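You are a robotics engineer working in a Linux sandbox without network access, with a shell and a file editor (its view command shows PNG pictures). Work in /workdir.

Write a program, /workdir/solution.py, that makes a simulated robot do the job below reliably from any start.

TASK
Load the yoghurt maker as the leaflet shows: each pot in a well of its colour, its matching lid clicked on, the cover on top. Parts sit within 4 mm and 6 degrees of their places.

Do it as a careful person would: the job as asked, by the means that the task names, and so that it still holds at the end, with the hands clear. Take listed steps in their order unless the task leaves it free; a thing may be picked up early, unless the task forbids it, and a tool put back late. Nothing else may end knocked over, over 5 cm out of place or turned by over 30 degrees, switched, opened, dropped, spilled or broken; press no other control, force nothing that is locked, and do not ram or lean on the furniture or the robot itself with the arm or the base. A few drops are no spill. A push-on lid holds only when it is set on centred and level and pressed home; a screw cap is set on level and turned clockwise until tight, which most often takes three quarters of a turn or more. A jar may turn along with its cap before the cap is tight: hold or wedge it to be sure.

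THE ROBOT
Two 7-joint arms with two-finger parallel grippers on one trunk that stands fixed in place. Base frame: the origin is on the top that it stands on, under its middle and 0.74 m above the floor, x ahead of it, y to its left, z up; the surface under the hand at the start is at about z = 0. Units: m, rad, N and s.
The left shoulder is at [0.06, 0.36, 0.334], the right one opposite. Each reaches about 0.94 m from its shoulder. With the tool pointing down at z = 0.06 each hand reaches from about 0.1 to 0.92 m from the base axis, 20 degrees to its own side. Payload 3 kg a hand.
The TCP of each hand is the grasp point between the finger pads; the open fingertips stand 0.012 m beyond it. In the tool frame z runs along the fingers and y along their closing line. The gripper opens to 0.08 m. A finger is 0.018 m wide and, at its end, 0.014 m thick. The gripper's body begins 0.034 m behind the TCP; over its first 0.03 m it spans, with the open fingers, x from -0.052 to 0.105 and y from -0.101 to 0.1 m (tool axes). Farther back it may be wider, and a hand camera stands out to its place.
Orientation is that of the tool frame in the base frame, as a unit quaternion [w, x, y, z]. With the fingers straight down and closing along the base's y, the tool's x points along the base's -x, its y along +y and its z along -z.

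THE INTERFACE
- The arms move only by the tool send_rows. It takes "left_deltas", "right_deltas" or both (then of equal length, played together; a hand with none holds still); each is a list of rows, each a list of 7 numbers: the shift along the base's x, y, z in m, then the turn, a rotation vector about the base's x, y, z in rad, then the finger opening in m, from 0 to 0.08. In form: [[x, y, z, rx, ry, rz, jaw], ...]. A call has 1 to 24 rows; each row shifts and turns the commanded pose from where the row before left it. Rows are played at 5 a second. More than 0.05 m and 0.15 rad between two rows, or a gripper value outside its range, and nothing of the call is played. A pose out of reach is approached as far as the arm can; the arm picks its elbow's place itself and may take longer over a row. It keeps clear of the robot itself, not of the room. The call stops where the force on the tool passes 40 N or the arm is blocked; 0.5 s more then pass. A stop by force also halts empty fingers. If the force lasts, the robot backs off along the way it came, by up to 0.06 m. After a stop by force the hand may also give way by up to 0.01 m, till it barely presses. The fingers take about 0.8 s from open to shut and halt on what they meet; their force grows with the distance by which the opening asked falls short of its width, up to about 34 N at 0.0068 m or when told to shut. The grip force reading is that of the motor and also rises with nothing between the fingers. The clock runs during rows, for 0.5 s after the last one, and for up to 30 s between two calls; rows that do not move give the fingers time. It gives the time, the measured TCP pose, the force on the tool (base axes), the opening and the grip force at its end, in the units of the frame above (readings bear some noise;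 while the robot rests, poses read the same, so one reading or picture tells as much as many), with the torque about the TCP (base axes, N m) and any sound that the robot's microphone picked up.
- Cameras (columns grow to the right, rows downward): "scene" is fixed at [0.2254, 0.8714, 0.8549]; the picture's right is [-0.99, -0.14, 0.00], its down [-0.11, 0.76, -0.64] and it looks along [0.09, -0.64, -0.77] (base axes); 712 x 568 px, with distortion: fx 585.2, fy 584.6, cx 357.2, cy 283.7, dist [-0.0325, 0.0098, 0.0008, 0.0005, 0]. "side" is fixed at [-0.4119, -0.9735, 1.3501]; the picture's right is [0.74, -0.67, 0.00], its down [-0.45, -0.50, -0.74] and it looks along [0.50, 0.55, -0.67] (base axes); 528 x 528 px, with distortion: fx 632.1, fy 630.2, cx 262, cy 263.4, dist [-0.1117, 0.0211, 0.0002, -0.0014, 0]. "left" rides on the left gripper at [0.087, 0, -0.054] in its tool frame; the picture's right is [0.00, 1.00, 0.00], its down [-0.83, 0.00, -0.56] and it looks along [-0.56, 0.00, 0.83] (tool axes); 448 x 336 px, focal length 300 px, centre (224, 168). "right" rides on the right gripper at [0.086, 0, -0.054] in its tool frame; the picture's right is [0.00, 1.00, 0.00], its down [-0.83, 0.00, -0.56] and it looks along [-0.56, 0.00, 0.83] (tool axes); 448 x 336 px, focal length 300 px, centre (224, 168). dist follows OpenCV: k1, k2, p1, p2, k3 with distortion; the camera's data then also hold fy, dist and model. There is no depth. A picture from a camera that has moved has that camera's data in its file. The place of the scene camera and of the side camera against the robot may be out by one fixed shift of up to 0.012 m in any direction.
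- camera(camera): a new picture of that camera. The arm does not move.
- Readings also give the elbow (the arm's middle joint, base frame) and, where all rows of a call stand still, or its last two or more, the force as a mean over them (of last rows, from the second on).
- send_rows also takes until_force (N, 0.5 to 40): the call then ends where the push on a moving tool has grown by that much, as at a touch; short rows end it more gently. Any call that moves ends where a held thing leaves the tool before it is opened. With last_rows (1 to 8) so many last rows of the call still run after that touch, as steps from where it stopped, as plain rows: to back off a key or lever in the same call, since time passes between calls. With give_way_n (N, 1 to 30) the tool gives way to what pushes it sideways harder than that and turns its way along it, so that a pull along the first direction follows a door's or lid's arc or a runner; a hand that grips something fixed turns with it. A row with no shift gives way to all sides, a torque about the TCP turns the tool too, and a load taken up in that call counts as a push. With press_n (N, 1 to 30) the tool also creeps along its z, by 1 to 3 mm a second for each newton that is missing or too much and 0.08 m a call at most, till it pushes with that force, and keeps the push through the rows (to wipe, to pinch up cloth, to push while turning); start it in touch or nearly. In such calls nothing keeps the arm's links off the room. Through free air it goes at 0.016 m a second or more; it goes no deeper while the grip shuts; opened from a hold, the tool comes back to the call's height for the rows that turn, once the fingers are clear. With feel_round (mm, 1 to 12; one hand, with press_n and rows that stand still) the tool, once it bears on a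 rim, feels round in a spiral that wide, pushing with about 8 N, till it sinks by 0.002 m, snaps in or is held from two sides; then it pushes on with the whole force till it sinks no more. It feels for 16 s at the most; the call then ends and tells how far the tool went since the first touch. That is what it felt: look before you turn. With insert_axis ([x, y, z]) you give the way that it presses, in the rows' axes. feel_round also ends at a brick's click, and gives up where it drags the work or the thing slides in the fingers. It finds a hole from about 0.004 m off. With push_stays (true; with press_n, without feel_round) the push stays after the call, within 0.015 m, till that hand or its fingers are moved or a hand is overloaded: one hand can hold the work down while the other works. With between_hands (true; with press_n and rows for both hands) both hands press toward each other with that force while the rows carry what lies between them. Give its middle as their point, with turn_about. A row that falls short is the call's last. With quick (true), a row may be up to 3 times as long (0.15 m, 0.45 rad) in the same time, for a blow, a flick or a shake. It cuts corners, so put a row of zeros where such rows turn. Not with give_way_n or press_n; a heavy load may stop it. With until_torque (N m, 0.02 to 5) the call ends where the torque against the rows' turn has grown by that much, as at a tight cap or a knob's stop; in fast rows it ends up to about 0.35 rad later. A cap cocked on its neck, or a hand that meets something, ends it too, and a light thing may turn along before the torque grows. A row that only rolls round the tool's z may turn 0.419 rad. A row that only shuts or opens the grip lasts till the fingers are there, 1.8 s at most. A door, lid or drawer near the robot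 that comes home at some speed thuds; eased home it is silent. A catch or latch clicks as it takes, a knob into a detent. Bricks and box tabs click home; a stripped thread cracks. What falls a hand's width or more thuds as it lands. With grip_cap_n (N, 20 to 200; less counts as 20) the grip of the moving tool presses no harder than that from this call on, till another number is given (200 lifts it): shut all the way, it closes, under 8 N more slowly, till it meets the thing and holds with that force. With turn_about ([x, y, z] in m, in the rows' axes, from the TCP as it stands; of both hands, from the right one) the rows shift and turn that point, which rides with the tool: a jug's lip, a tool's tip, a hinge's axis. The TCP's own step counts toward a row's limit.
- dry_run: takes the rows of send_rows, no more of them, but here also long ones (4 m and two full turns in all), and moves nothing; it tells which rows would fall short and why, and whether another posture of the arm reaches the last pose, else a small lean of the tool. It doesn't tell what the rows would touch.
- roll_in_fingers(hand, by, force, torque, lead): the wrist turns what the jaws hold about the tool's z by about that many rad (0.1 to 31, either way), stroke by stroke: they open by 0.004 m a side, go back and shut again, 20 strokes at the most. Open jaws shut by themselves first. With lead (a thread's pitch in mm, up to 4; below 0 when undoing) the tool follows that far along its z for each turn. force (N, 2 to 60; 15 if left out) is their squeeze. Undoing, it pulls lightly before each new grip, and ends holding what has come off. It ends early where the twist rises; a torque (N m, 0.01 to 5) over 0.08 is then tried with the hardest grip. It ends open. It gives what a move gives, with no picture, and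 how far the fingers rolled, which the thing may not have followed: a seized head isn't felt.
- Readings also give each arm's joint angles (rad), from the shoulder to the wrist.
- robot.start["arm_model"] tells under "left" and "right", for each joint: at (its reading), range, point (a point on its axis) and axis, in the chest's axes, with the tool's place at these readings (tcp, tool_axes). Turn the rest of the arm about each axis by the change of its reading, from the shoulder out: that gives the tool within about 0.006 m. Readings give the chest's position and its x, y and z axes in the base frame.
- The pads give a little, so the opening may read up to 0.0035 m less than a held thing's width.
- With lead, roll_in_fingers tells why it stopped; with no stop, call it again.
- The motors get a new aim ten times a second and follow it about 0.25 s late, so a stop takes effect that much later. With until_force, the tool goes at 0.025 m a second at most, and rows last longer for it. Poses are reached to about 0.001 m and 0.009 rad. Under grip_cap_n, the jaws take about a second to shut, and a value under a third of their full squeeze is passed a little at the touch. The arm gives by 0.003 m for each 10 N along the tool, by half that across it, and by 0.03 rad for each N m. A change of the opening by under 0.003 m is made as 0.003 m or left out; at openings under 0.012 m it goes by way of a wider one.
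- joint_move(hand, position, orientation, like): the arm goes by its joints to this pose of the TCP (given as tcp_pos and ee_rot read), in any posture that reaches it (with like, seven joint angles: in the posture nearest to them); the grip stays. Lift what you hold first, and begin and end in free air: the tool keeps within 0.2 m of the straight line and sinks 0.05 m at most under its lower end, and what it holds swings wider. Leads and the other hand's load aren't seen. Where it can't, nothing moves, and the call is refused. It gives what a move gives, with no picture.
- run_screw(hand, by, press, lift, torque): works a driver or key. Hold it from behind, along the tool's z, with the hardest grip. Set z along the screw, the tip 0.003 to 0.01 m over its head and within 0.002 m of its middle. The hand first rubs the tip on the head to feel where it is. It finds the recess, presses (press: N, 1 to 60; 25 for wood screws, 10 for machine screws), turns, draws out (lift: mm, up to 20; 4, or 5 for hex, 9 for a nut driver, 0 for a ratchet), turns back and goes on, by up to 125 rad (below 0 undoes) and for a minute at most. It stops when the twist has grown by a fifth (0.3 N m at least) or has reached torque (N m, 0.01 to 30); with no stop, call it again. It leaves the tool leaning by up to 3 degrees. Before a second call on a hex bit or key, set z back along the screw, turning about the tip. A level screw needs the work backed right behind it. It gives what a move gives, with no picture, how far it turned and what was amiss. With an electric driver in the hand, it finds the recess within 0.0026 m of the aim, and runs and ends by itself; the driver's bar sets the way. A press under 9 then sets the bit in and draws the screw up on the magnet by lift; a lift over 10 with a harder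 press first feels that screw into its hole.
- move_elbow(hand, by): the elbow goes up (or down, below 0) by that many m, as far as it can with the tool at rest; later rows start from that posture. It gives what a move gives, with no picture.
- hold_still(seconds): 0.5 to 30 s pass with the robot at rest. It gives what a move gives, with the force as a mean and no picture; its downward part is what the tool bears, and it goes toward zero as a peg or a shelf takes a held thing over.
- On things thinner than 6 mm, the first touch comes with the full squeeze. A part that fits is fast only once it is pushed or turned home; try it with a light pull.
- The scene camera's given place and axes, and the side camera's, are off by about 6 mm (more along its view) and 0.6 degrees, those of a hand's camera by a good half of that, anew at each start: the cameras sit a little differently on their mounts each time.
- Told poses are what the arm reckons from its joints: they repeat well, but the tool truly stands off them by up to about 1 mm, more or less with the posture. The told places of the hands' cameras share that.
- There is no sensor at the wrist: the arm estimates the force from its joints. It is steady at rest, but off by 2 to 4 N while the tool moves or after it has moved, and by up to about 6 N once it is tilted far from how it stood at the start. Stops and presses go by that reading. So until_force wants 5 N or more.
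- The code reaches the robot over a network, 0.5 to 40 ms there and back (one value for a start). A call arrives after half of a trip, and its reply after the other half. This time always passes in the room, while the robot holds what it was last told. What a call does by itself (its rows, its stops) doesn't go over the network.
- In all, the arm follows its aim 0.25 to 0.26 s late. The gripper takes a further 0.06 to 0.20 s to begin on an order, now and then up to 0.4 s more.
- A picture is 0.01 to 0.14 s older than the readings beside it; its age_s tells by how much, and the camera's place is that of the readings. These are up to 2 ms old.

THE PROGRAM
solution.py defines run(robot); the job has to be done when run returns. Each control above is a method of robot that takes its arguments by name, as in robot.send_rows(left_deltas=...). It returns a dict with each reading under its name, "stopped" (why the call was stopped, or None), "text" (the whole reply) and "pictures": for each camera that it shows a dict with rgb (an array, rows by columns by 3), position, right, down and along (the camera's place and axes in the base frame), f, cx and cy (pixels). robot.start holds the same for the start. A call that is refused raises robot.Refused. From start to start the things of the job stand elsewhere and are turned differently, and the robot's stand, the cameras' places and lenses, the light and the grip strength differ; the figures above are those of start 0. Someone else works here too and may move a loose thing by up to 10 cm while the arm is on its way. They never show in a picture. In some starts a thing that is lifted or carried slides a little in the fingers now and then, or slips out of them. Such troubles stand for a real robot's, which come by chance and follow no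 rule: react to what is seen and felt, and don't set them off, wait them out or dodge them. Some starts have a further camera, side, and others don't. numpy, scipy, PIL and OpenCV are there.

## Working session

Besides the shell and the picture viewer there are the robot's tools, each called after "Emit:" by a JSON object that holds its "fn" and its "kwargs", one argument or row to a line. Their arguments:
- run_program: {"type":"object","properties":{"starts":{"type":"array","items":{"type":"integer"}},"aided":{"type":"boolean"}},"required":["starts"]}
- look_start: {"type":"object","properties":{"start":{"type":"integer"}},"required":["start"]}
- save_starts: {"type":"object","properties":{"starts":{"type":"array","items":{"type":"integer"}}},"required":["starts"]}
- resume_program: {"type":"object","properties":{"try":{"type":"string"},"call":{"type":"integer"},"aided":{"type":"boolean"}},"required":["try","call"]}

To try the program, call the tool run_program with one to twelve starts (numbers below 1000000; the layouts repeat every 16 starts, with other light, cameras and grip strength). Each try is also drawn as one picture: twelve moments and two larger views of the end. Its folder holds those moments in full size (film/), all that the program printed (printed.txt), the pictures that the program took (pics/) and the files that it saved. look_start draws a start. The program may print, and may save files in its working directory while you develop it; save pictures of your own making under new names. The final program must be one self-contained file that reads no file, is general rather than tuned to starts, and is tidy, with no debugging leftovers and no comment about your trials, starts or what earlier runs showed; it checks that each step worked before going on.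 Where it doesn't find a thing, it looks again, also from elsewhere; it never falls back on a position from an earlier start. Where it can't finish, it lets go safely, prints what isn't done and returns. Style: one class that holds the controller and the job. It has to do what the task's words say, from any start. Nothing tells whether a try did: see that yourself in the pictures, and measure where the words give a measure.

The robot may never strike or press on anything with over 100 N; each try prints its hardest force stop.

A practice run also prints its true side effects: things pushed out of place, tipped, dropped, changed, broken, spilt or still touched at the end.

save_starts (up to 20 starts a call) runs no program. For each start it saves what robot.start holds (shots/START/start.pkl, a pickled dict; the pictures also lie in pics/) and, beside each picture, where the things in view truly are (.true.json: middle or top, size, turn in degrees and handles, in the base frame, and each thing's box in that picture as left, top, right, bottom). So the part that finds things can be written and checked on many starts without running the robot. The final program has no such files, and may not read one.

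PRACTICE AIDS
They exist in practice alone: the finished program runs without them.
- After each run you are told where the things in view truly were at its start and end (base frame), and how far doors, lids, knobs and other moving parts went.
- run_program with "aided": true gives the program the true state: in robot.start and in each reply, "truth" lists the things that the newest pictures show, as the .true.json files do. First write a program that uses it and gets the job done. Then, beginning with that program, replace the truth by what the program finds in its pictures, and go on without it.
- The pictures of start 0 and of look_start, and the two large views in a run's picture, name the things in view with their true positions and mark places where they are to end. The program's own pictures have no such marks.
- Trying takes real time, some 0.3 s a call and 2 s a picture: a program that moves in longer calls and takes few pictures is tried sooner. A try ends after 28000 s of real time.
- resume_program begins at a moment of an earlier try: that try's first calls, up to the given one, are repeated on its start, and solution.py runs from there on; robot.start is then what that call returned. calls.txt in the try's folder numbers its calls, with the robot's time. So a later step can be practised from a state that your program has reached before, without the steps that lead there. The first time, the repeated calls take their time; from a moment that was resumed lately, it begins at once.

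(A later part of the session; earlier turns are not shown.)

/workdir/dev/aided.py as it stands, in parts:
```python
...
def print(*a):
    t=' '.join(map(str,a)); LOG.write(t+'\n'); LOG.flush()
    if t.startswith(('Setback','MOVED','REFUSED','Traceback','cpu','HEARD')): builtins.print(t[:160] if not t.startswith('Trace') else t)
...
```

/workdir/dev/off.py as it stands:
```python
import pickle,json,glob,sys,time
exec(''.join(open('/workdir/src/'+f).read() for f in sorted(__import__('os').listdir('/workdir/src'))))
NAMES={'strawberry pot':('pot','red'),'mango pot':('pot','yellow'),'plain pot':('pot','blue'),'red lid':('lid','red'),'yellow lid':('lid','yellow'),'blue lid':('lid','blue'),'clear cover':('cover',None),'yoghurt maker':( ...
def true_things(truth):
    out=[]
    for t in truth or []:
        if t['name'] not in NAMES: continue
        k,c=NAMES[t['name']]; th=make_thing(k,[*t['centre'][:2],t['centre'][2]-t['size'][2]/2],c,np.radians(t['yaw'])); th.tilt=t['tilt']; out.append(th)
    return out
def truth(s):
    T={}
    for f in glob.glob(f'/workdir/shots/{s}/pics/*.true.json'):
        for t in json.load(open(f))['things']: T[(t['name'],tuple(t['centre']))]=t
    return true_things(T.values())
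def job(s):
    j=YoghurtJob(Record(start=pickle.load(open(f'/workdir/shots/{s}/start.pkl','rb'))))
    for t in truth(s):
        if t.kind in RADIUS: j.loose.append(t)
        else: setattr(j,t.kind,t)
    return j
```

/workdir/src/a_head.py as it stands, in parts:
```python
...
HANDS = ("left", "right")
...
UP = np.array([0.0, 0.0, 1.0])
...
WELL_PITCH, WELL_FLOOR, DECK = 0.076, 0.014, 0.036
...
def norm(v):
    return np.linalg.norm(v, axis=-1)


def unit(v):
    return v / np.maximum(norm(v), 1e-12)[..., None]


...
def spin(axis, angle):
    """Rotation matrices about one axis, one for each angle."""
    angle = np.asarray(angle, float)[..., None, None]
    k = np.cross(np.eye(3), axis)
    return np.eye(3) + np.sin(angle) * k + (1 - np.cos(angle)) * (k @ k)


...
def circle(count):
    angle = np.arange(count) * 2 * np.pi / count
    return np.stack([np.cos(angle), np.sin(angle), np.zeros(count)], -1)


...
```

```bash
cd /workdir && for s in 7 12 15; do echo == $s; grep -B6 -A0 "a move was stopped" runs/011_start$s/log.txt | grep -v "^  dry" | sed -E 's/q\[[^]]*\]//' | cut -c1-260; done; grep -h INHAND runs/011*/log.txt runs/008*/log.txt | awk '{l=$0; gsub(/[][]/," "); if (($3)^2+($4)^2+($5)^2>3 || $7>1) print l}' | head -40; grep -h -B1 -A1 "passed its limit" runs/011*/log.txt | sed -E 's/q\[[^]]*\]//' | cut -c1-160
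```

```text
== 7
   388.6 send_ l [0.1396, -0.1803, 0.1052] w0.0741 F[0.0, 1.2, 0.2]   
   389.7 send_ l [0.1399, -0.1794, 0.1053] w0.0741 F[-0.8, 0.2, 0.3]   
   394.1 send_ l [0.1397, -0.18, 0.0138] w0.0741 F[-1.7, 0.7, 2.9]   
   395.8 send_ l [0.1396, -0.1798, 0.0138] w0.0550 F[-1.5, 0.9, 0.8]   
   397.6 send_ l [0.1397, -0.1791, 0.1117] w0.0550 F[0.3, -1.8, -1.3]   
   398.9 send_ l [0.2077, -0.154, 0.1117] w0.0453 F[-0.1, 0.3, 0.1]   stopped in row 5 (left hand): the held thing left the tool; the commanded pose is now the measured one
Setback: lid 2 a move was stopped
== 12
    82.1 send_ l [0.3677, 0.5542, 0.1159] w0.0720 F[0.0, -0.2, 0.2]   
    85.2 send_ l [0.3679, 0.5547, 0.051] w0.0720 F[-0.5, 1.8, 1.8]   
    87.0 send_ l [0.3676, 0.5544, 0.0511] w0.0496 F[0.4, 1.3, 0.9]   
    88.8 send_ l [0.3679, 0.5543, 0.1496] w0.0496 F[0.4, 0.6, -0.9]   
    90.0 send_ l [0.3702, 0.4743, 0.1486] w0.0438 F[0.2, 2.8, 0.5]   heard: thud stopped in row 4 (left hand): the held thing left the tool; the commanded pose is now the measured one
HEARD thud 90.0
Setback: pot 0 a move was stopped
--
GRASP left yaw 15 tilt 20 cost 1.78 cpu 0.5
   270.6 send_ l [0.359, 0.4451, 0.1142] w0.0720 F[1.8, 2.0, 1.9]   
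   271.7 send_ l [0.3576, 0.444, 0.114] w0.0720 F[1.7, 3.1, 0.0]   
   274.9 send_ l [0.3431, 0.4422, 0.0522] w0.0720 F[0.7, 2.3, 1.8]   
   276.6 send_ l [0.3431, 0.4422, 0.0523] w0.0490 F[0.8, 2.1, 2.0]   
   277.8 send_ l [0.343, 0.442, 0.1414] w0.0438 F[0.0, 1.9, -1.3]   stopped in row 4 (left hand): the held thing left the tool; the commanded pose is now the measured one
Setback: pot 2 a move was stopped
== 15
GRASP left yaw 7 tilt 10 cost 1.50 cpu 0.3
   287.0 send_ l [0.4011, 0.4005, 0.1156] w0.0719 F[-0.1, -0.1, -0.1]   
   288.1 send_ l [0.4018, 0.3999, 0.1165] w0.0719 F[1.1, -0.8, 0.0]   
   291.4 send_ l [0.4018, 0.4, 0.051] w0.0719 F[0.6, 0.0, 0.5]   
   293.2 send_ l [0.4017, 0.4004, 0.051] w0.0496 F[-0.1, -0.4, 1.9]   
   294.6 send_ l [0.4012, 0.3994, 0.1487] w0.0440 F[1.1, 0.3, -0.2]   stopped in row 5 (left hand): the held thing left the tool; the commanded pose is now the measured one
Setback: pot 5 a move was stopped
INHAND lid [ 0.4 -0.7 -2.2] tilt 0 yaw 0
INHAND lid [-0.1  1.9  0.5] tilt 0 yaw 0
INHAND lid [ 0.1  0.6 -4.6] tilt 1 yaw 2
INHAND lid [-1.1 -0.2 -2.3] tilt 0 yaw 6
   322.9 send_ r [0.1489, -0.041, 0.0705] w0.0498 F[-0.3, -1.2, 0.5]   head pan, tilt: [0.002, 1.079]
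   324.7 send_ r [0.1485, -0.0403, 0.0657] w0.0498 F[-0.3, 0.2, 0.3]   head pan, tilt: [0.002, 1.079] stopped in row 7 (right hand): the force on the tool passe
   325.6 send_ r [0.1486, -0.0403, 0.0657] w0.0616 F[-0.5, 0.6, 1.1]   head pan, tilt: [0.002, 1.079]
--
   514.6 send_ r [0.2995, -0.5428, 0.1011] w0.0735 F[0.5, -0.5, -1.5]   
   519.2 send_ r [0.2749, -0.5243, 0.0153] w0.0735 F[-0.5, -1.0, -1.4]   stopped in row 19 (right hand): the force on the tool passed its limit at 40 N (the rea
   520.8 send_ r [0.2748, -0.5242, 0.0152] w0.0555 F[-0.6, -0.9, -1.0]   
```

```bash
cd /workdir && python3 - <<'EOF'
import pickle,cv2,numpy as np
ims=[]
for s in (7,12,15):
    S=pickle.load(open(f'runs/011_start{s}/shots.pkl','rb'))
    for i,x in enumerate(S):
        if x['name']=='lost':
            for k in (i,i+2 if s!=7 else i+6):
                im=np.ascontiguousarray(S[k]['pic']['rgb'][::-1,::-1,::-1]); cv2.putText(im,f"{s}:{k} {S[k]['name']}",(4,330),0,.5,(255,255,0)); ims.append(im)
cv2.imwrite('/tmp/m.png',np.vstack([np.hstack(ims[i:i+4]) for i in (0,4)]))
EOF
```

```text
(no output)
```

View /tmp/m.png

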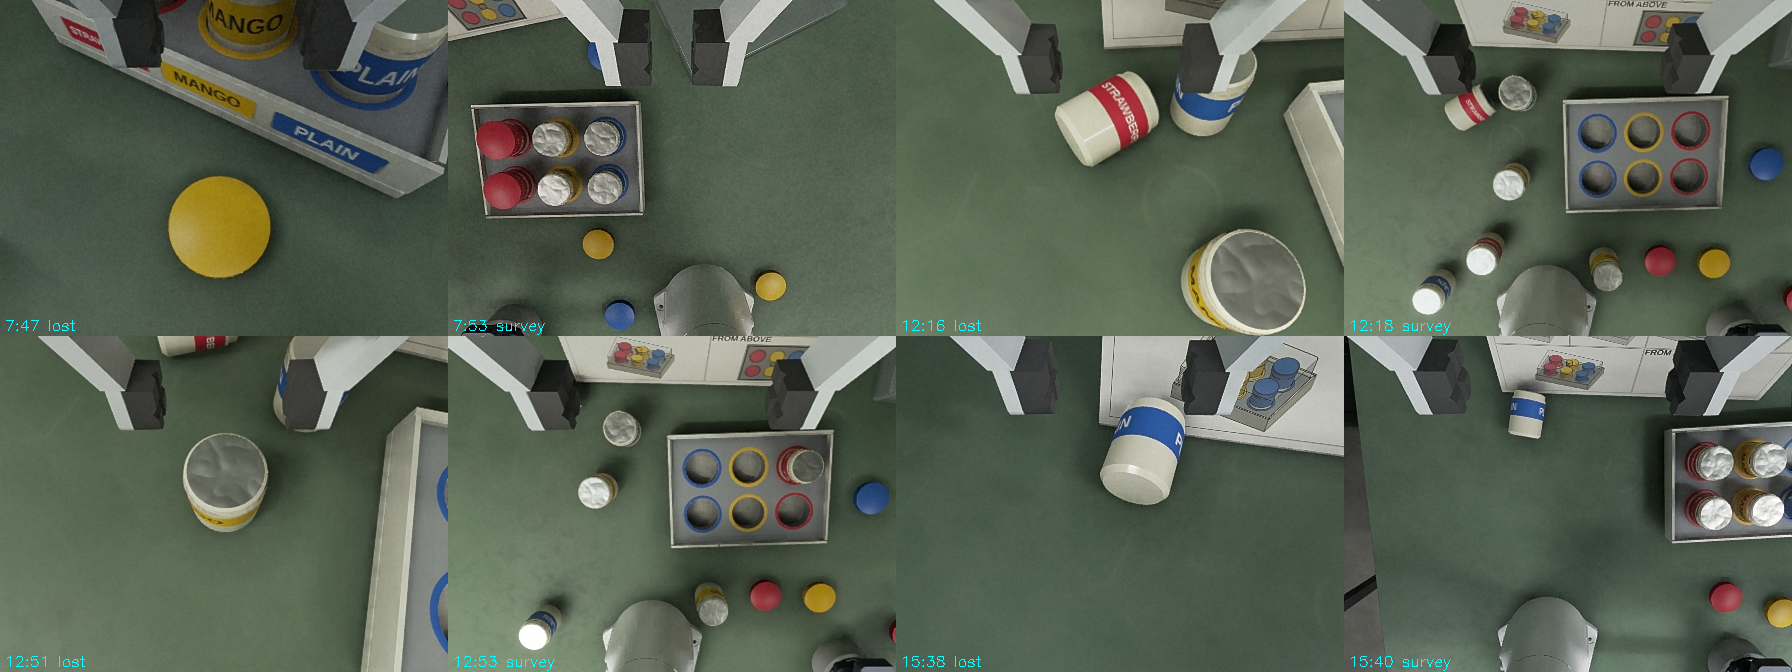

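```bash
cd /workdir && python3 - <<'EOF'
import pickle,cv2,numpy as np
ims=[]
for r in ('008_start1','011_start2','011_start7','011_start9','011_start10','011_start12','011_start15'):
    S=pickle.load(open(f'runs/{r}/shots.pkl','rb'))
    c=[i for i,x in enumerate(S) if x['name']=='cover']
    print(r,c)
    for k in c[:2][:1+(r!='008_start1' and r!='011_start15')]:
        im=np.ascontiguousarray(S[k]['pic']['rgb'][::-1,::-1,::-1]); cv2.putText(im,f"{r[4:]}:{k}",(4,330),0,.5,(255,255,0)); ims.append(im)
while len(ims)%4: ims.append(0*ims[0])
cv2.imwrite('/tmp/m.png',np.vstack([np.hstack(ims[i:i+4]) for i in range(0,len(ims),4)]))
EOF
```

```text
008_start1 [57, 58]
011_start2 [60, 61]
011_start7 [70, 71]
011_start9 [59, 60]
011_start10 [59, 60]
011_start12 [94, 95]
011_start15 [73, 74]
```

View /tmp/m.png

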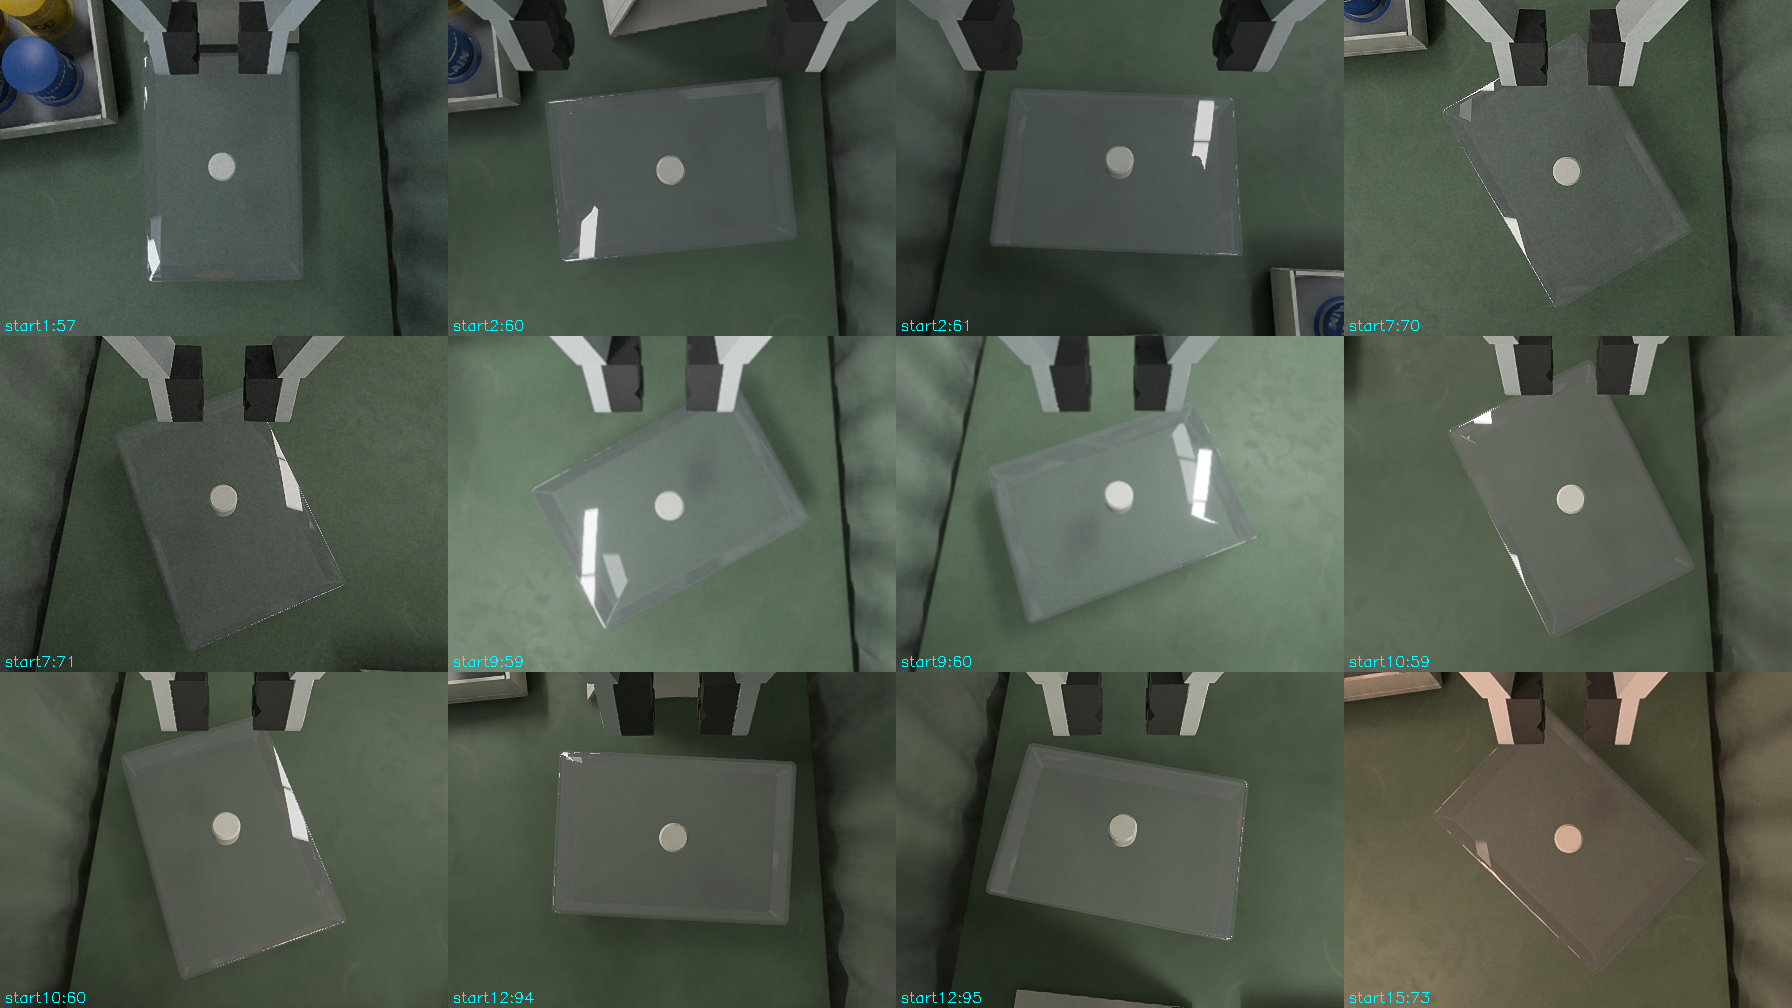

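```bash
cd /workdir && cat > dev/colstat.py <<'EOF'
exec(open('/workdir/dev/off.py').read())
runs=['006_start0','008_start1','008_start3','008_start4','011_start2','011_start7','011_start9','011_start10','011_start12','011_start15']
def proj(p,X):
    c=(X-np.array(p['position']))@np.array([p['right'],p['down'],p['along']]).T
    return np.stack([p['cx']+p['f']*c[...,0]/c[...,2],p['cy']+p['f']*c[...,1]/c[...,2]],-1),c[...,2]
def samp(im,p,X):
    uv,z=proj(p,np.atleast_2d(X)); ok=(z>0)&(uv[:,0]>3)&(uv[:,0]<444)&(uv[:,1]>3)&(uv[:,1]<235)
    return list(im[uv[ok,1].round().astype(int),uv[ok,0].round().astype(int)])
for r in runs:
    S=pickle.load(open(f'runs/{r}/shots.pkl','rb'))
    for cam in HANDS:
        D={}
        for s in S:
            if s['cam']!=cam or s['name'] not in('survey','hover','calib','cover'): continue
            p=s['pic']; im=cv2.GaussianBlur(p['rgb'].astype(np.float32),(0,0),.8); eye=np.array(p['position'])
            low=im[270:].reshape(-1,3); 
            w=s['st'][cam+'_gripper_width']; q=s['st'][cam+'_ee_rot']; R=Rotation.from_quat([*q[1:],q[0]]).as_matrix(); tcp=np.array(s['st'][cam+'_tcp_pos'])
            for side in(-1,1):
                uv,_=proj(p,tcp+R@np.array([.009,side*(w/2+.0115),.0])); u,v=uv.round().astype(int)
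                if 0<=u<448 and 0<=v<336: D.setdefault('finger',[]).append(im[v,u])
            D.setdefault('median',[]).append(np.median(im[:235].reshape(-1,3),0))
            for t in true_things(s['truth']):
                if t.tilt>5: continue
                if t.kind=='lid' and t.place[2]<.005: D.setdefault('lid'+t.colour[0],[]).extend(samp(im,p,t.place+.012*UP+.014*circle(4)))
                if t.kind=='pot' and t.place[2]<.005 and s['name']=='hover' and norm(t.place-s['at'])<.01:
                    d=unit((eye-t.place)*[1,1,0]); D.setdefault('cream',[]).extend(samp(im,p,t.place+.025*d+.013*UP))
                if t.kind=='maker' and s['name']=='calib': D.setdefault('deck',[]).extend(samp(im,p,t.place+DECK*UP+spin(UP,t.yaw)@[.038,0,0]))
                if t.kind=='cover' and t.place[2]<.005: D.setdefault('knob',[]).extend(samp(im,p,t.place+.08*UP)); D.setdefault('cover',[]).extend(samp(im,p,t.place+.057*UP+.05*circle(6)))
        out=[]
        for k in('finger','knob','median','deck','cream','cover','lidr','lidy','lidb'):
            if not D.get(k): out.append(k+' -'); continue
            a=np.median(np.log(np.array(D[k])+2),0); out.append('%s %3d %+.2f %+.2f|'%(k[:4],np.exp(a[1]),a[0]-a[1],a[2]-a[1]))
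        print(r[9:].rjust(2),cam[0],*out)
EOF
python3 dev/colstat.py
```

```text
 0 l fing 164 -0.01 -0.05| knob 171 +0.01 -0.10| medi  94 -0.11 -0.20| deck 111 -0.01 -0.04| crea 107 -0.01 -0.22| cove  89 -0.09 -0.14| lidr  54 +0.98 +0.12| lidy 117 +0.24 -1.36| lidb  76 -0.47 +0.48|
 0 r fing  65 -0.12 -0.15| knob 165 -0.01 -0.06| medi  89 -0.12 -0.17| deck 107 -0.06 -0.02| crea  97 +0.01 -0.17| cove  90 -0.11 -0.09| lidr  52 +0.99 +0.11| lidy 123 +0.20 -1.37| lidb  74 -0.51 +0.52|
 1 l fing 130 -0.06 -0.01| knob 169 -0.03 -0.03| medi  97 -0.14 -0.15| deck 110 -0.06 +0.02| crea 123 -0.06 -0.15| cove  95 -0.13 -0.04| lidr  48 +1.08 +0.19| lidy 135 +0.18 -1.51| lidb  87 -0.44 +0.52|
 1 r fing  94 -0.12 -0.04| knob 165 -0.02 -0.02| medi  85 -0.17 -0.13| deck 116 -0.03 +0.04| crea  76 -0.02 -0.11| cove  89 -0.12 -0.04| lidr  47 +1.12 +0.22| lidy  97 +0.20 -1.28| lidb  91 -0.37 +0.45|
 3 l fing  74 -0.07 +0.00| knob - medi  86 -0.15 -0.12| deck 125 -0.04 +0.04| crea 105 -0.02 -0.10| cove  89 -0.13 -0.06| lidr  32 +1.34 +0.30| lidy 143 +0.18 -1.21| lidb  86 -0.35 +0.49|
 3 r fing 165 -0.08 +0.03| knob 200 -0.05 +0.00| medi 101 -0.16 -0.08| deck 118 -0.09 +0.06| crea  88 -0.05 -0.12| cove 103 -0.16 -0.03| lidr  57 +1.11 +0.26| lidy 160 +0.15 -1.14| lidb  80 -0.46 +0.47|
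 4 l fing 200 -0.06 +0.02| knob - medi 109 -0.19 -0.13| deck 134 -0.10 +0.04| crea  82 -0.17 -0.22| cove 120 -0.18 -0.04| lidr  66 +0.92 +0.19| lidy 178 +0.09 -0.99| lidb 105 -0.49 +0.50|
 4 r fing 203 -0.03 -0.00| knob 217 -0.01 -0.03| medi 121 -0.12 -0.09| deck 142 -0.08 +0.01| crea 105 -0.05 -0.18| cove 127 -0.14 -0.06| lidr  74 +0.96 +0.19| lidy 189 +0.13 -1.07| lidb 126 -0.54 +0.45|
 2 l fing 100 -0.07 -0.06| knob 170 -0.02 -0.04| medi  86 -0.15 -0.16| deck 122 -0.04 +0.02| crea 133 -0.01 -0.13| cove  93 -0.12 -0.06| lidr  42 +1.16 +0.22| lidy 135 +0.20 -1.28| lidb  84 -0.52 +0.53|
 2 r fing  78 -0.05 -0.01| knob 151 -0.01 -0.04| medi  84 -0.12 -0.12| deck 106 -0.03 +0.04| crea  91 -0.01 -0.15| cove  87 -0.10 -0.04| lidr  40 +1.02 +0.21| lidy 120 +0.20 -1.18| lidb  78 -0.47 +0.57|
 7 l fing  82 -0.04 -0.12| knob - medi  85 -0.13 -0.16| deck 120 -0.06 +0.01| crea 107 -0.02 -0.16| cover - lidr  56 +0.93 +0.14| lidy 144 +0.17 -1.28| lidb  91 -0.40 +0.48|
 7 r fing 139 -0.02 -0.04| knob 165 +0.02 -0.06| medi  82 -0.14 -0.20| deck 113 -0.03 -0.03| crea 103 +0.02 -0.17| cove  86 -0.09 -0.09| lidr  42 +1.19 +0.16| lidy 144 +0.18 -1.14| lidb  82 -0.41 +0.47|
 9 l fing 150 -0.03 -0.04| knob - medi 118 -0.12 -0.19| deck 186 -0.01 -0.01| crea 159 +0.02 -0.14| cover - lidr  84 +0.93 +0.15| lidy 181 +0.16 -1.26| lidb 145 -0.41 +0.34|
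 9 r fing 108 -0.03 -0.01| knob 211 -0.00 -0.02| medi 118 -0.11 -0.13| deck 139 -0.05 -0.00| crea 111 -0.03 -0.18| cove 125 -0.12 -0.07| lidr  63 +1.05 +0.19| lidy 138 +0.19 -1.27| lidb 123 -0.47 +0.44|
10 l fing  65 -0.09 -0.20| knob - medi  89 -0.07 -0.22| deck 127 +0.03 -0.04| crea 125 +0.03 -0.21| cove  92 -0.04 -0.12| lidr  40 +1.33 +0.20| lidy 149 +0.23 -1.25| lidb  95 -0.31 +0.42|
10 r fing 101 -0.12 -0.22| knob 178 +0.02 -0.07| medi  93 -0.09 -0.19| deck 117 +0.00 -0.04| crea  92 +0.04 -0.20| cove  96 -0.06 -0.11| lidr  67 +0.98 +0.09| lidy 149 +0.20 -1.17| lidb  99 -0.36 +0.43|
12 l fing 176 -0.02 -0.04| knob 153 -0.01 -0.10| medi  97 -0.13 -0.21| deck 110 -0.04 -0.04| crea 138 +0.10 -0.17| cove  77 -0.11 -0.12| lidr  54 +0.98 +0.10| lidy 123 +0.23 -1.80| lidb  72 -0.57 +0.47|
12 r fing 101 +0.01 -0.11| knob 162 +0.02 -0.09| medi  90 -0.13 -0.19| deck 162 +0.00 -0.03| crea  81 +0.04 -0.23| cove  97 -0.05 -0.10| lidr  80 +0.83 +0.08| lidy 154 +0.19 -1.16| lidb 101 -0.38 +0.43|
15 l fing 189 -0.03 +0.00| knob 212 -0.01 -0.02| medi  90 -0.16 -0.14| deck 150 -0.05 +0.02| crea 131 -0.02 -0.13| cove 113 -0.13 -0.05| lidr  62 +0.90 +0.13| lidy 153 +0.15 -0.82| lidb 116 -0.41 +0.46|
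15 r fing 180 +0.17 -0.12| knob 176 +0.20 -0.15| medi  94 +0.08 -0.27| deck  99 +0.16 -0.11| crea 105 +0.21 -0.27| cove  92 +0.09 -0.20| lidr  70 +1.12 +0.02| lidy 163 +0.35 -1.40| lidb  95 -0.24 +0.38|
```

```bash
cd /workdir; wc -l src/*.py dev/*.py; cat src/a_head.py
```

```text
  254 src/a_head.py
  269 src/c_motion.py
  333 src/d_job.py
   91 dev/aided.py
   25 dev/an_probe.py
   35 dev/base.py
   33 dev/colstat.py
   21 dev/e1.py
   44 dev/e2.py
   21 dev/e3.py
   33 dev/e4.py
   24 dev/exp_grip.py
   38 dev/exp_guard.py
   35 dev/fitgeo.py
   18 dev/grid.py
   15 dev/hard.py
   27 dev/k0.py
   71 dev/k1.py
   12 dev/mont.py
    0 dev/mont2.py
   20 dev/off.py
   19 dev/pg.py
   14 dev/reach.py
 1452 total
"""Load the yoghurt maker in the leaflet's order: pots, lids, cover.

Things are found with the hand cameras by fitting their known shapes to the pictures. Grasps and
paths are chosen on a sphere model of the robot. Each step is checked by sight, touch or sound.
"""
from itertools import islice
from types import SimpleNamespace as Record

import cv2
import numpy as np
from scipy.ndimage import map_coordinates
from scipy.optimize import least_squares
from scipy.spatial.transform import Rotation

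HANDS = ("left", "right")
COLOURS = ("red", "yellow", "blue")
UP = np.array([0.0, 0.0, 1.0])

# Shapes of the things (m). A thing's place is the middle of its underside.
RADIUS = {"pot": 0.026, "lid": 0.028}
HEIGHT = {"pot": 0.066, "lid": 0.012, "cover": 0.058, "maker": 0.044, "leaflet": 0.265}
HALF = {"cover": (0.123, 0.085), "maker": (0.130, 0.092), "leaflet": (0.210, 0.0965)}
KNOB_RADIUS, KNOB_TOP = 0.014, 0.080
WELL_PITCH, WELL_FLOOR, DECK = 0.076, 0.014, 0.036
LID_SEAT = 0.071
WALL_X = 0.76

# How the things are held: the finger opening before, during and after the grip; the opening
# asked for and the most force. The pots are thin and crack in a full grip.
OPENING = {"pot": (0.072, 0.0495, 0.062), "lid": (0.074, 0.055, 0.066), "cover": (0.060, 0.028, 0.045)}
SQUEEZE = {"pot": (0.044, 20), "lid": (0.044, 20), "cover": (0.0, 200)}
GRIP_HEIGHT = {"pot": 0.051, "lid": 0.0135, "cover": 0.073}
HOVER = {"pot": 0.065, "lid": 0.09, "cover": 0.06}
CARRY_HEIGHT = 0.098

# The arms' pedestals, and the mast between them as spheres (x, y, z, radius).
PEDESTAL_RADIUS, PEDESTAL_TOP, BODY_GAP = 0.100, 0.152, 0.007
MAST = np.array([[0, 0, 0.02, 0.053], [0, 0, 0.04, 0.053], [-0.05, 0, 0.1, 0.035], [0, 0, 0.09, 0.033]]
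                + [[0.016 - 0.24 * z, 0, z, 0.024] for z in np.arange(0.125, 0.9, 0.03)])


# ---------------------------------------------------------------- geometry

def dot(a, b):
    return (a * b).sum(-1)


def norm(v):
    return np.linalg.norm(v, axis=-1)


def unit(v):
    return v / np.maximum(norm(v), 1e-12)[..., None]


def turned(matrices, vectors):
    return np.einsum("...ij,...j->...i", matrices, vectors)


def wrap(angle, period=2 * np.pi):
    return (angle + period / 2) % period - period / 2


def spin(axis, angle):
    """Rotation matrices about one axis, one for each angle."""
    angle = np.asarray(angle, float)[..., None, None]
    k = np.cross(np.eye(3), axis)
    return np.eye(3) + np.sin(angle) * k + (1 - np.cos(angle)) * (k @ k)


def rotation(vector):
    return Rotation.from_rotvec(vector).as_matrix()


def rotvec(matrix):
    return Rotation.from_matrix(matrix).as_rotvec()


def righting(axis):
    """The least rotation that stands this axis upright."""
    return rotation(unit(np.cross(axis, UP)) * np.arccos(np.clip(axis[2], -1, 1)))


def tool_down(yaw, tilt=0.0):
    """Tool axes with a level closing line. A positive tilt raises the camera's side."""
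    return spin(UP, yaw) @ spin(np.array([0.0, 1.0, 0.0]), tilt) @ np.diag([-1.0, 1.0, -1.0])


def grid(*axes):
    return [a.ravel() for a in np.meshgrid(*axes, indexing="ij")]


def circle(count):
    angle = np.arange(count) * 2 * np.pi / count
    return np.stack([np.cos(angle), np.sin(angle), np.zeros(count)], -1)


def make_thing(kind, place, colour=None, yaw=0.0, axis=UP):
    return Record(kind=kind, colour=colour, place=np.array(place, float), yaw=yaw, axis=np.array(axis, float))


def well_places(maker):
    """Middles of the six wells at deck height, two of each colour in turn."""
    column, row = grid([-1, 0, 1], [-0.5, 0.5])
    local = np.stack([column * WELL_PITCH, row * WELL_PITCH, np.full(6, DECK)], -1)
    return maker.place + local @ spin(UP, maker.yaw).T


def distance_to(thing, points):
    """Distance of points from a thing's solid; zero inside it."""
    offset = points - thing.place
    if thing.kind in RADIUS:
        height = offset @ thing.axis
        aside = norm(offset - height[..., None] * thing.axis) - RADIUS[thing.kind]
        beyond = np.maximum(height - HEIGHT[thing.kind], -height)
        return np.hypot(np.maximum(aside, 0), np.maximum(beyond, 0))
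    local = offset @ spin(UP, thing.yaw)
    aside = norm(np.maximum(abs(local[..., :2]) - HALF[thing.kind], 0))
    distance = np.hypot(aside, np.maximum(local[..., 2] - HEIGHT[thing.kind], 0))
    if thing.kind == "cover":
        knob = np.hypot(np.maximum(norm(local[..., :2]) - KNOB_RADIUS, 0), np.maximum(local[..., 2] - KNOB_TOP, 0))
        return np.minimum(distance, knob)
    if thing.kind == "leaflet":
        face = unit(np.array([0, -HEIGHT["leaflet"], 2 * HALF["leaflet"][1]]))
        return np.maximum(distance, (local + [0, HALF["leaflet"][1], 0]) @ face - 0.008)
    return distance


def thing_spheres(thing):
    """Spheres (x, y, z, radius) that stand in for a carried thing."""
    if thing.kind == "cover":
        x, y, z = grid(np.linspace(-0.108, 0.108, 7), np.linspace(-0.07, 0.07, 5), [0.018, 0.042])
        centres, radius = np.stack([x, y, z], -1) @ spin(UP, thing.yaw).T, 0.02
    else:
        radius = min(HEIGHT[thing.kind] / 2, 0.012)
        ring = circle(8) * (RADIUS[thing.kind] - radius)
        levels = np.unique([radius, HEIGHT[thing.kind] - radius])
        centres = np.vstack([ring + z * UP for z in levels]) @ righting(thing.axis)
    return np.column_stack([centres + thing.place, np.full(len(centres), radius)])


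def least_gap(a, radii_a, b, radii_b, pairs=True):
    """Least gap between two sets of spheres, for each entry of a batch."""
    a, b = a.astype(np.float32), b.astype(np.float32)
    square = dot(a, a)[..., None] + dot(b, b)[..., None, :] - 2 * a @ np.swapaxes(b, -1, -2)
    reach = np.where(pairs, radii_a[:, None] + radii_b, -1).astype(np.float32)
    return (np.sqrt(np.maximum(square, 0)) - reach).min((-1, -2))


# ---------------------------------------------------------------- the robot's model

def hand_spheres(opening):
    """The gripper with its camera as spheres (x, y, z, radius) in the tool frame."""
    spheres = [(0, y, -0.058, 0.024) for y in np.linspace(-0.077, 0.077, 9)]
    spheres += [(0, y, -0.08, 0.031) for y in np.linspace(-0.072, 0.072, 5)]
    spheres += [(-0.034, 0, -0.058, 0.024), (0.052, 0, -0.08, 0.015), (0.077, 0, -0.073, 0.014)]
    for side in (-1, 1):
        for x in (-1, 1):
            spheres += [(x * 0.01, side * 0.089, -0.046, 0.012)]
            spheres += [(x * 0.004, side * (opening / 2 + 0.007), z, 0.0075) for z in (0.005, -0.004)]
        spheres += [(0.101, side * 0.007, -0.069, 0.01), (0.091, side * 0.007, -0.057, 0.01)]
        spheres += [(0, side * (opening / 2 + out), z, 0.012) for out, z in ((0.012, -0.014), (0.016, -0.027))]
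    return np.array(spheres)


def arm_model(start, hand):
    """Joint axes and link spheres of one arm in the base frame, at its start posture."""
    told = start["arm_model"][hand]
    chest, origin = np.array(start["chest axes"]).T, np.array(start["chest position"])
    points, axes = np.array(told["point"]) @ chest.T + origin, unit(np.array(told["axis"]) @ chest.T)
    tcp, tool = chest @ told["tcp"] + origin, rotation(rotvec(chest @ np.array(told["tool_axes"]).T))
    shoulder, elbow, wrist = points[1], points[3], points[4]
    foot, side, z = shoulder * [1, 1, 0], np.sign(axes[0, 2]), tool[:, 2]
    upper, fore = unit(points[2] - shoulder), axes[4] * np.sign(axes[4] @ (wrist - elbow))
    a2, a4, a6 = side * axes[1], side * axes[3], side * axes[5]
    knuckle = points[6] + z * (z @ (wrist - points[6]))
    links = [
        [(foot + [-0.07, 0, 0.03], 0.075)],
        [(foot + 0.165 * UP, 0.064), (foot + 0.205 * UP, 0.064), (shoulder - 0.07 * UP - 0.03 * a2, 0.066),
         (shoulder - 0.07 * a2, 0.066)],
        [(shoulder + 0.07 * a2, 0.066), (shoulder, 0.06), (shoulder + 0.07 * upper + 0.03 * a2, 0.064),
         (shoulder + 0.13 * upper, 0.058), (shoulder + 0.18 * upper, 0.058)],
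        [(shoulder + 0.23 * upper, 0.058), ((shoulder + 0.23 * upper + elbow + 0.06 * a4) / 2, 0.058),
         (elbow + 0.06 * a4, 0.057)],
        [(elbow - 0.06 * a4, 0.057), (elbow, 0.055), (wrist - 0.33 * fore - 0.02 * a4, 0.058),
         (wrist - 0.28 * fore, 0.058)],
        [(wrist - 0.23 * fore, 0.058), (wrist - 0.175 * fore + 0.04 * a6, 0.045),
         (wrist - 0.12 * fore + 0.075 * a6, 0.036), (wrist - 0.06 * fore + 0.08 * a6, 0.036)],
        [(wrist + 0.075 * a6, 0.062), (wrist - 0.018 * a6, 0.058), ((wrist + knuckle) / 2, 0.05),
         (knuckle, 0.052), (knuckle - 0.035 * z, 0.05)],
        [(tcp - 0.16 * z, 0.047), (tcp - 0.12 * z, 0.047)]
        + [(tcp - 0.12 * z + y * tool[:, 1], 0.032) for y in (-0.06, 0.06)],
    ]
    return Record(points=points, axes=axes, at=np.array(told["at"]), limits=np.array(told["range"]),
                  tcp=tcp, tool=tool, foot=foot, side=side,
                  link=np.array([k for k, link in enumerate(links) for _ in link]),
                  centres=np.array([centre for link in links for centre, _ in link]),
                  radii=np.array([radius for link in links for _, radius in link]))


def forward(arm, postures):
    """Link spheres' centres, TCP and tool axes for each posture."""
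    postures = np.atleast_2d(postures)
    turns, shifts = [np.tile(np.eye(3), (len(postures), 1, 1))], [np.zeros((len(postures), 3))]
    for point, axis, change in zip(arm.points, arm.axes, (postures - arm.at).T):
        step = spin(axis, change)
        shifts.append(shifts[-1] + turned(turns[-1], point - step @ point))
        turns.append(turns[-1] @ step)
    centres = np.stack([turns[k] @ centre + shifts[k] for k, centre in zip(arm.link, arm.centres)], 1)
    return centres, turns[-1] @ arm.tcp + shifts[-1], turns[-1] @ arm.tool


def angle_about(axis, source, target):
    return np.arctan2(dot(np.cross(source, target), axis), dot(source, target) - dot(source, axis) * dot(target, axis))


def two_turns(outer, inner, source, target, branch):
    """Angles about two square axes that carry source onto target, and whether they exist."""
    a, b = dot(target, outer), dot(source, inner)
    rest = dot(source, source) - a * a - b * b
    between = (a[:, None] * outer + b[:, None] * inner
               + (branch * np.sqrt(np.maximum(rest, 0)))[:, None] * np.cross(outer, inner))
    return angle_about(outer, between, target), angle_about(inner, source, between), rest > 0


def joint_room(arm, postures):
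    return np.minimum(postures - arm.limits[:, 0], arm.limits[:, 1] - postures).min(-1)


def inverse(arm, places, tools, samples=40):
    """All postures for the given poses, with the last joint sampled. Returns pose indices and postures."""
    shoulder, elbow, wrist, flange = arm.points[[1, 3, 4, 6]]
    axes = arm.axes
    index, last, wrist_branch, shoulder_branch = grid(
        np.arange(len(places)), np.linspace(*(arm.limits[6] + [0.1, -0.1]), samples), [-1, 1], [-1, 1])
    whole, undo_last = tools[index] @ arm.tool.T, spin(axes[6], arm.at[6] - last)
    seen = turned(np.swapaxes(whole, 1, 2), shoulder - places[index]) + arm.tcp - flange
    seen = turned(np.swapaxes(undo_last, 1, 2), seen) + flange - wrist
    upper, fore = shoulder - elbow, wrist - elbow
    cosine = (upper @ upper + fore @ fore - dot(seen, seen)) / (2 * norm(upper) * norm(fore))
    d4 = np.arccos(unit(upper) @ unit(fore)) - np.arccos(np.clip(cosine, -1, 1))
    d5, d6, solved = two_turns(axes[4], axes[5], seen, spin(axes[3], -d4) @ upper - fore, wrist_branch)
    rest = whole @ undo_last @ spin(axes[5], -d6) @ spin(axes[4], -d5) @ spin(axes[3], -d4)
    d1, d2, _ = two_turns(axes[0], axes[1], np.tile(axes[2], (len(index), 1)), rest @ axes[2], shoulder_branch)
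    d3 = angle_about(axes[2], axes[1], spin(axes[1], -d2) @ spin(axes[0], -d1) @ rest @ axes[1])
    middle = arm.limits.mean(1)
    postures = middle + wrap(arm.at + np.stack([d1, d2, d3, d4, d5, d6, last - arm.at[6]], 1) - middle)
    valid = solved & (abs(cosine) < 1) & (joint_room(arm, postures) > 0.06)
    return index[valid], postures[valid]


def shortfall(value, wanted):
    return np.maximum(1 - value / wanted, 0) ** 2
```

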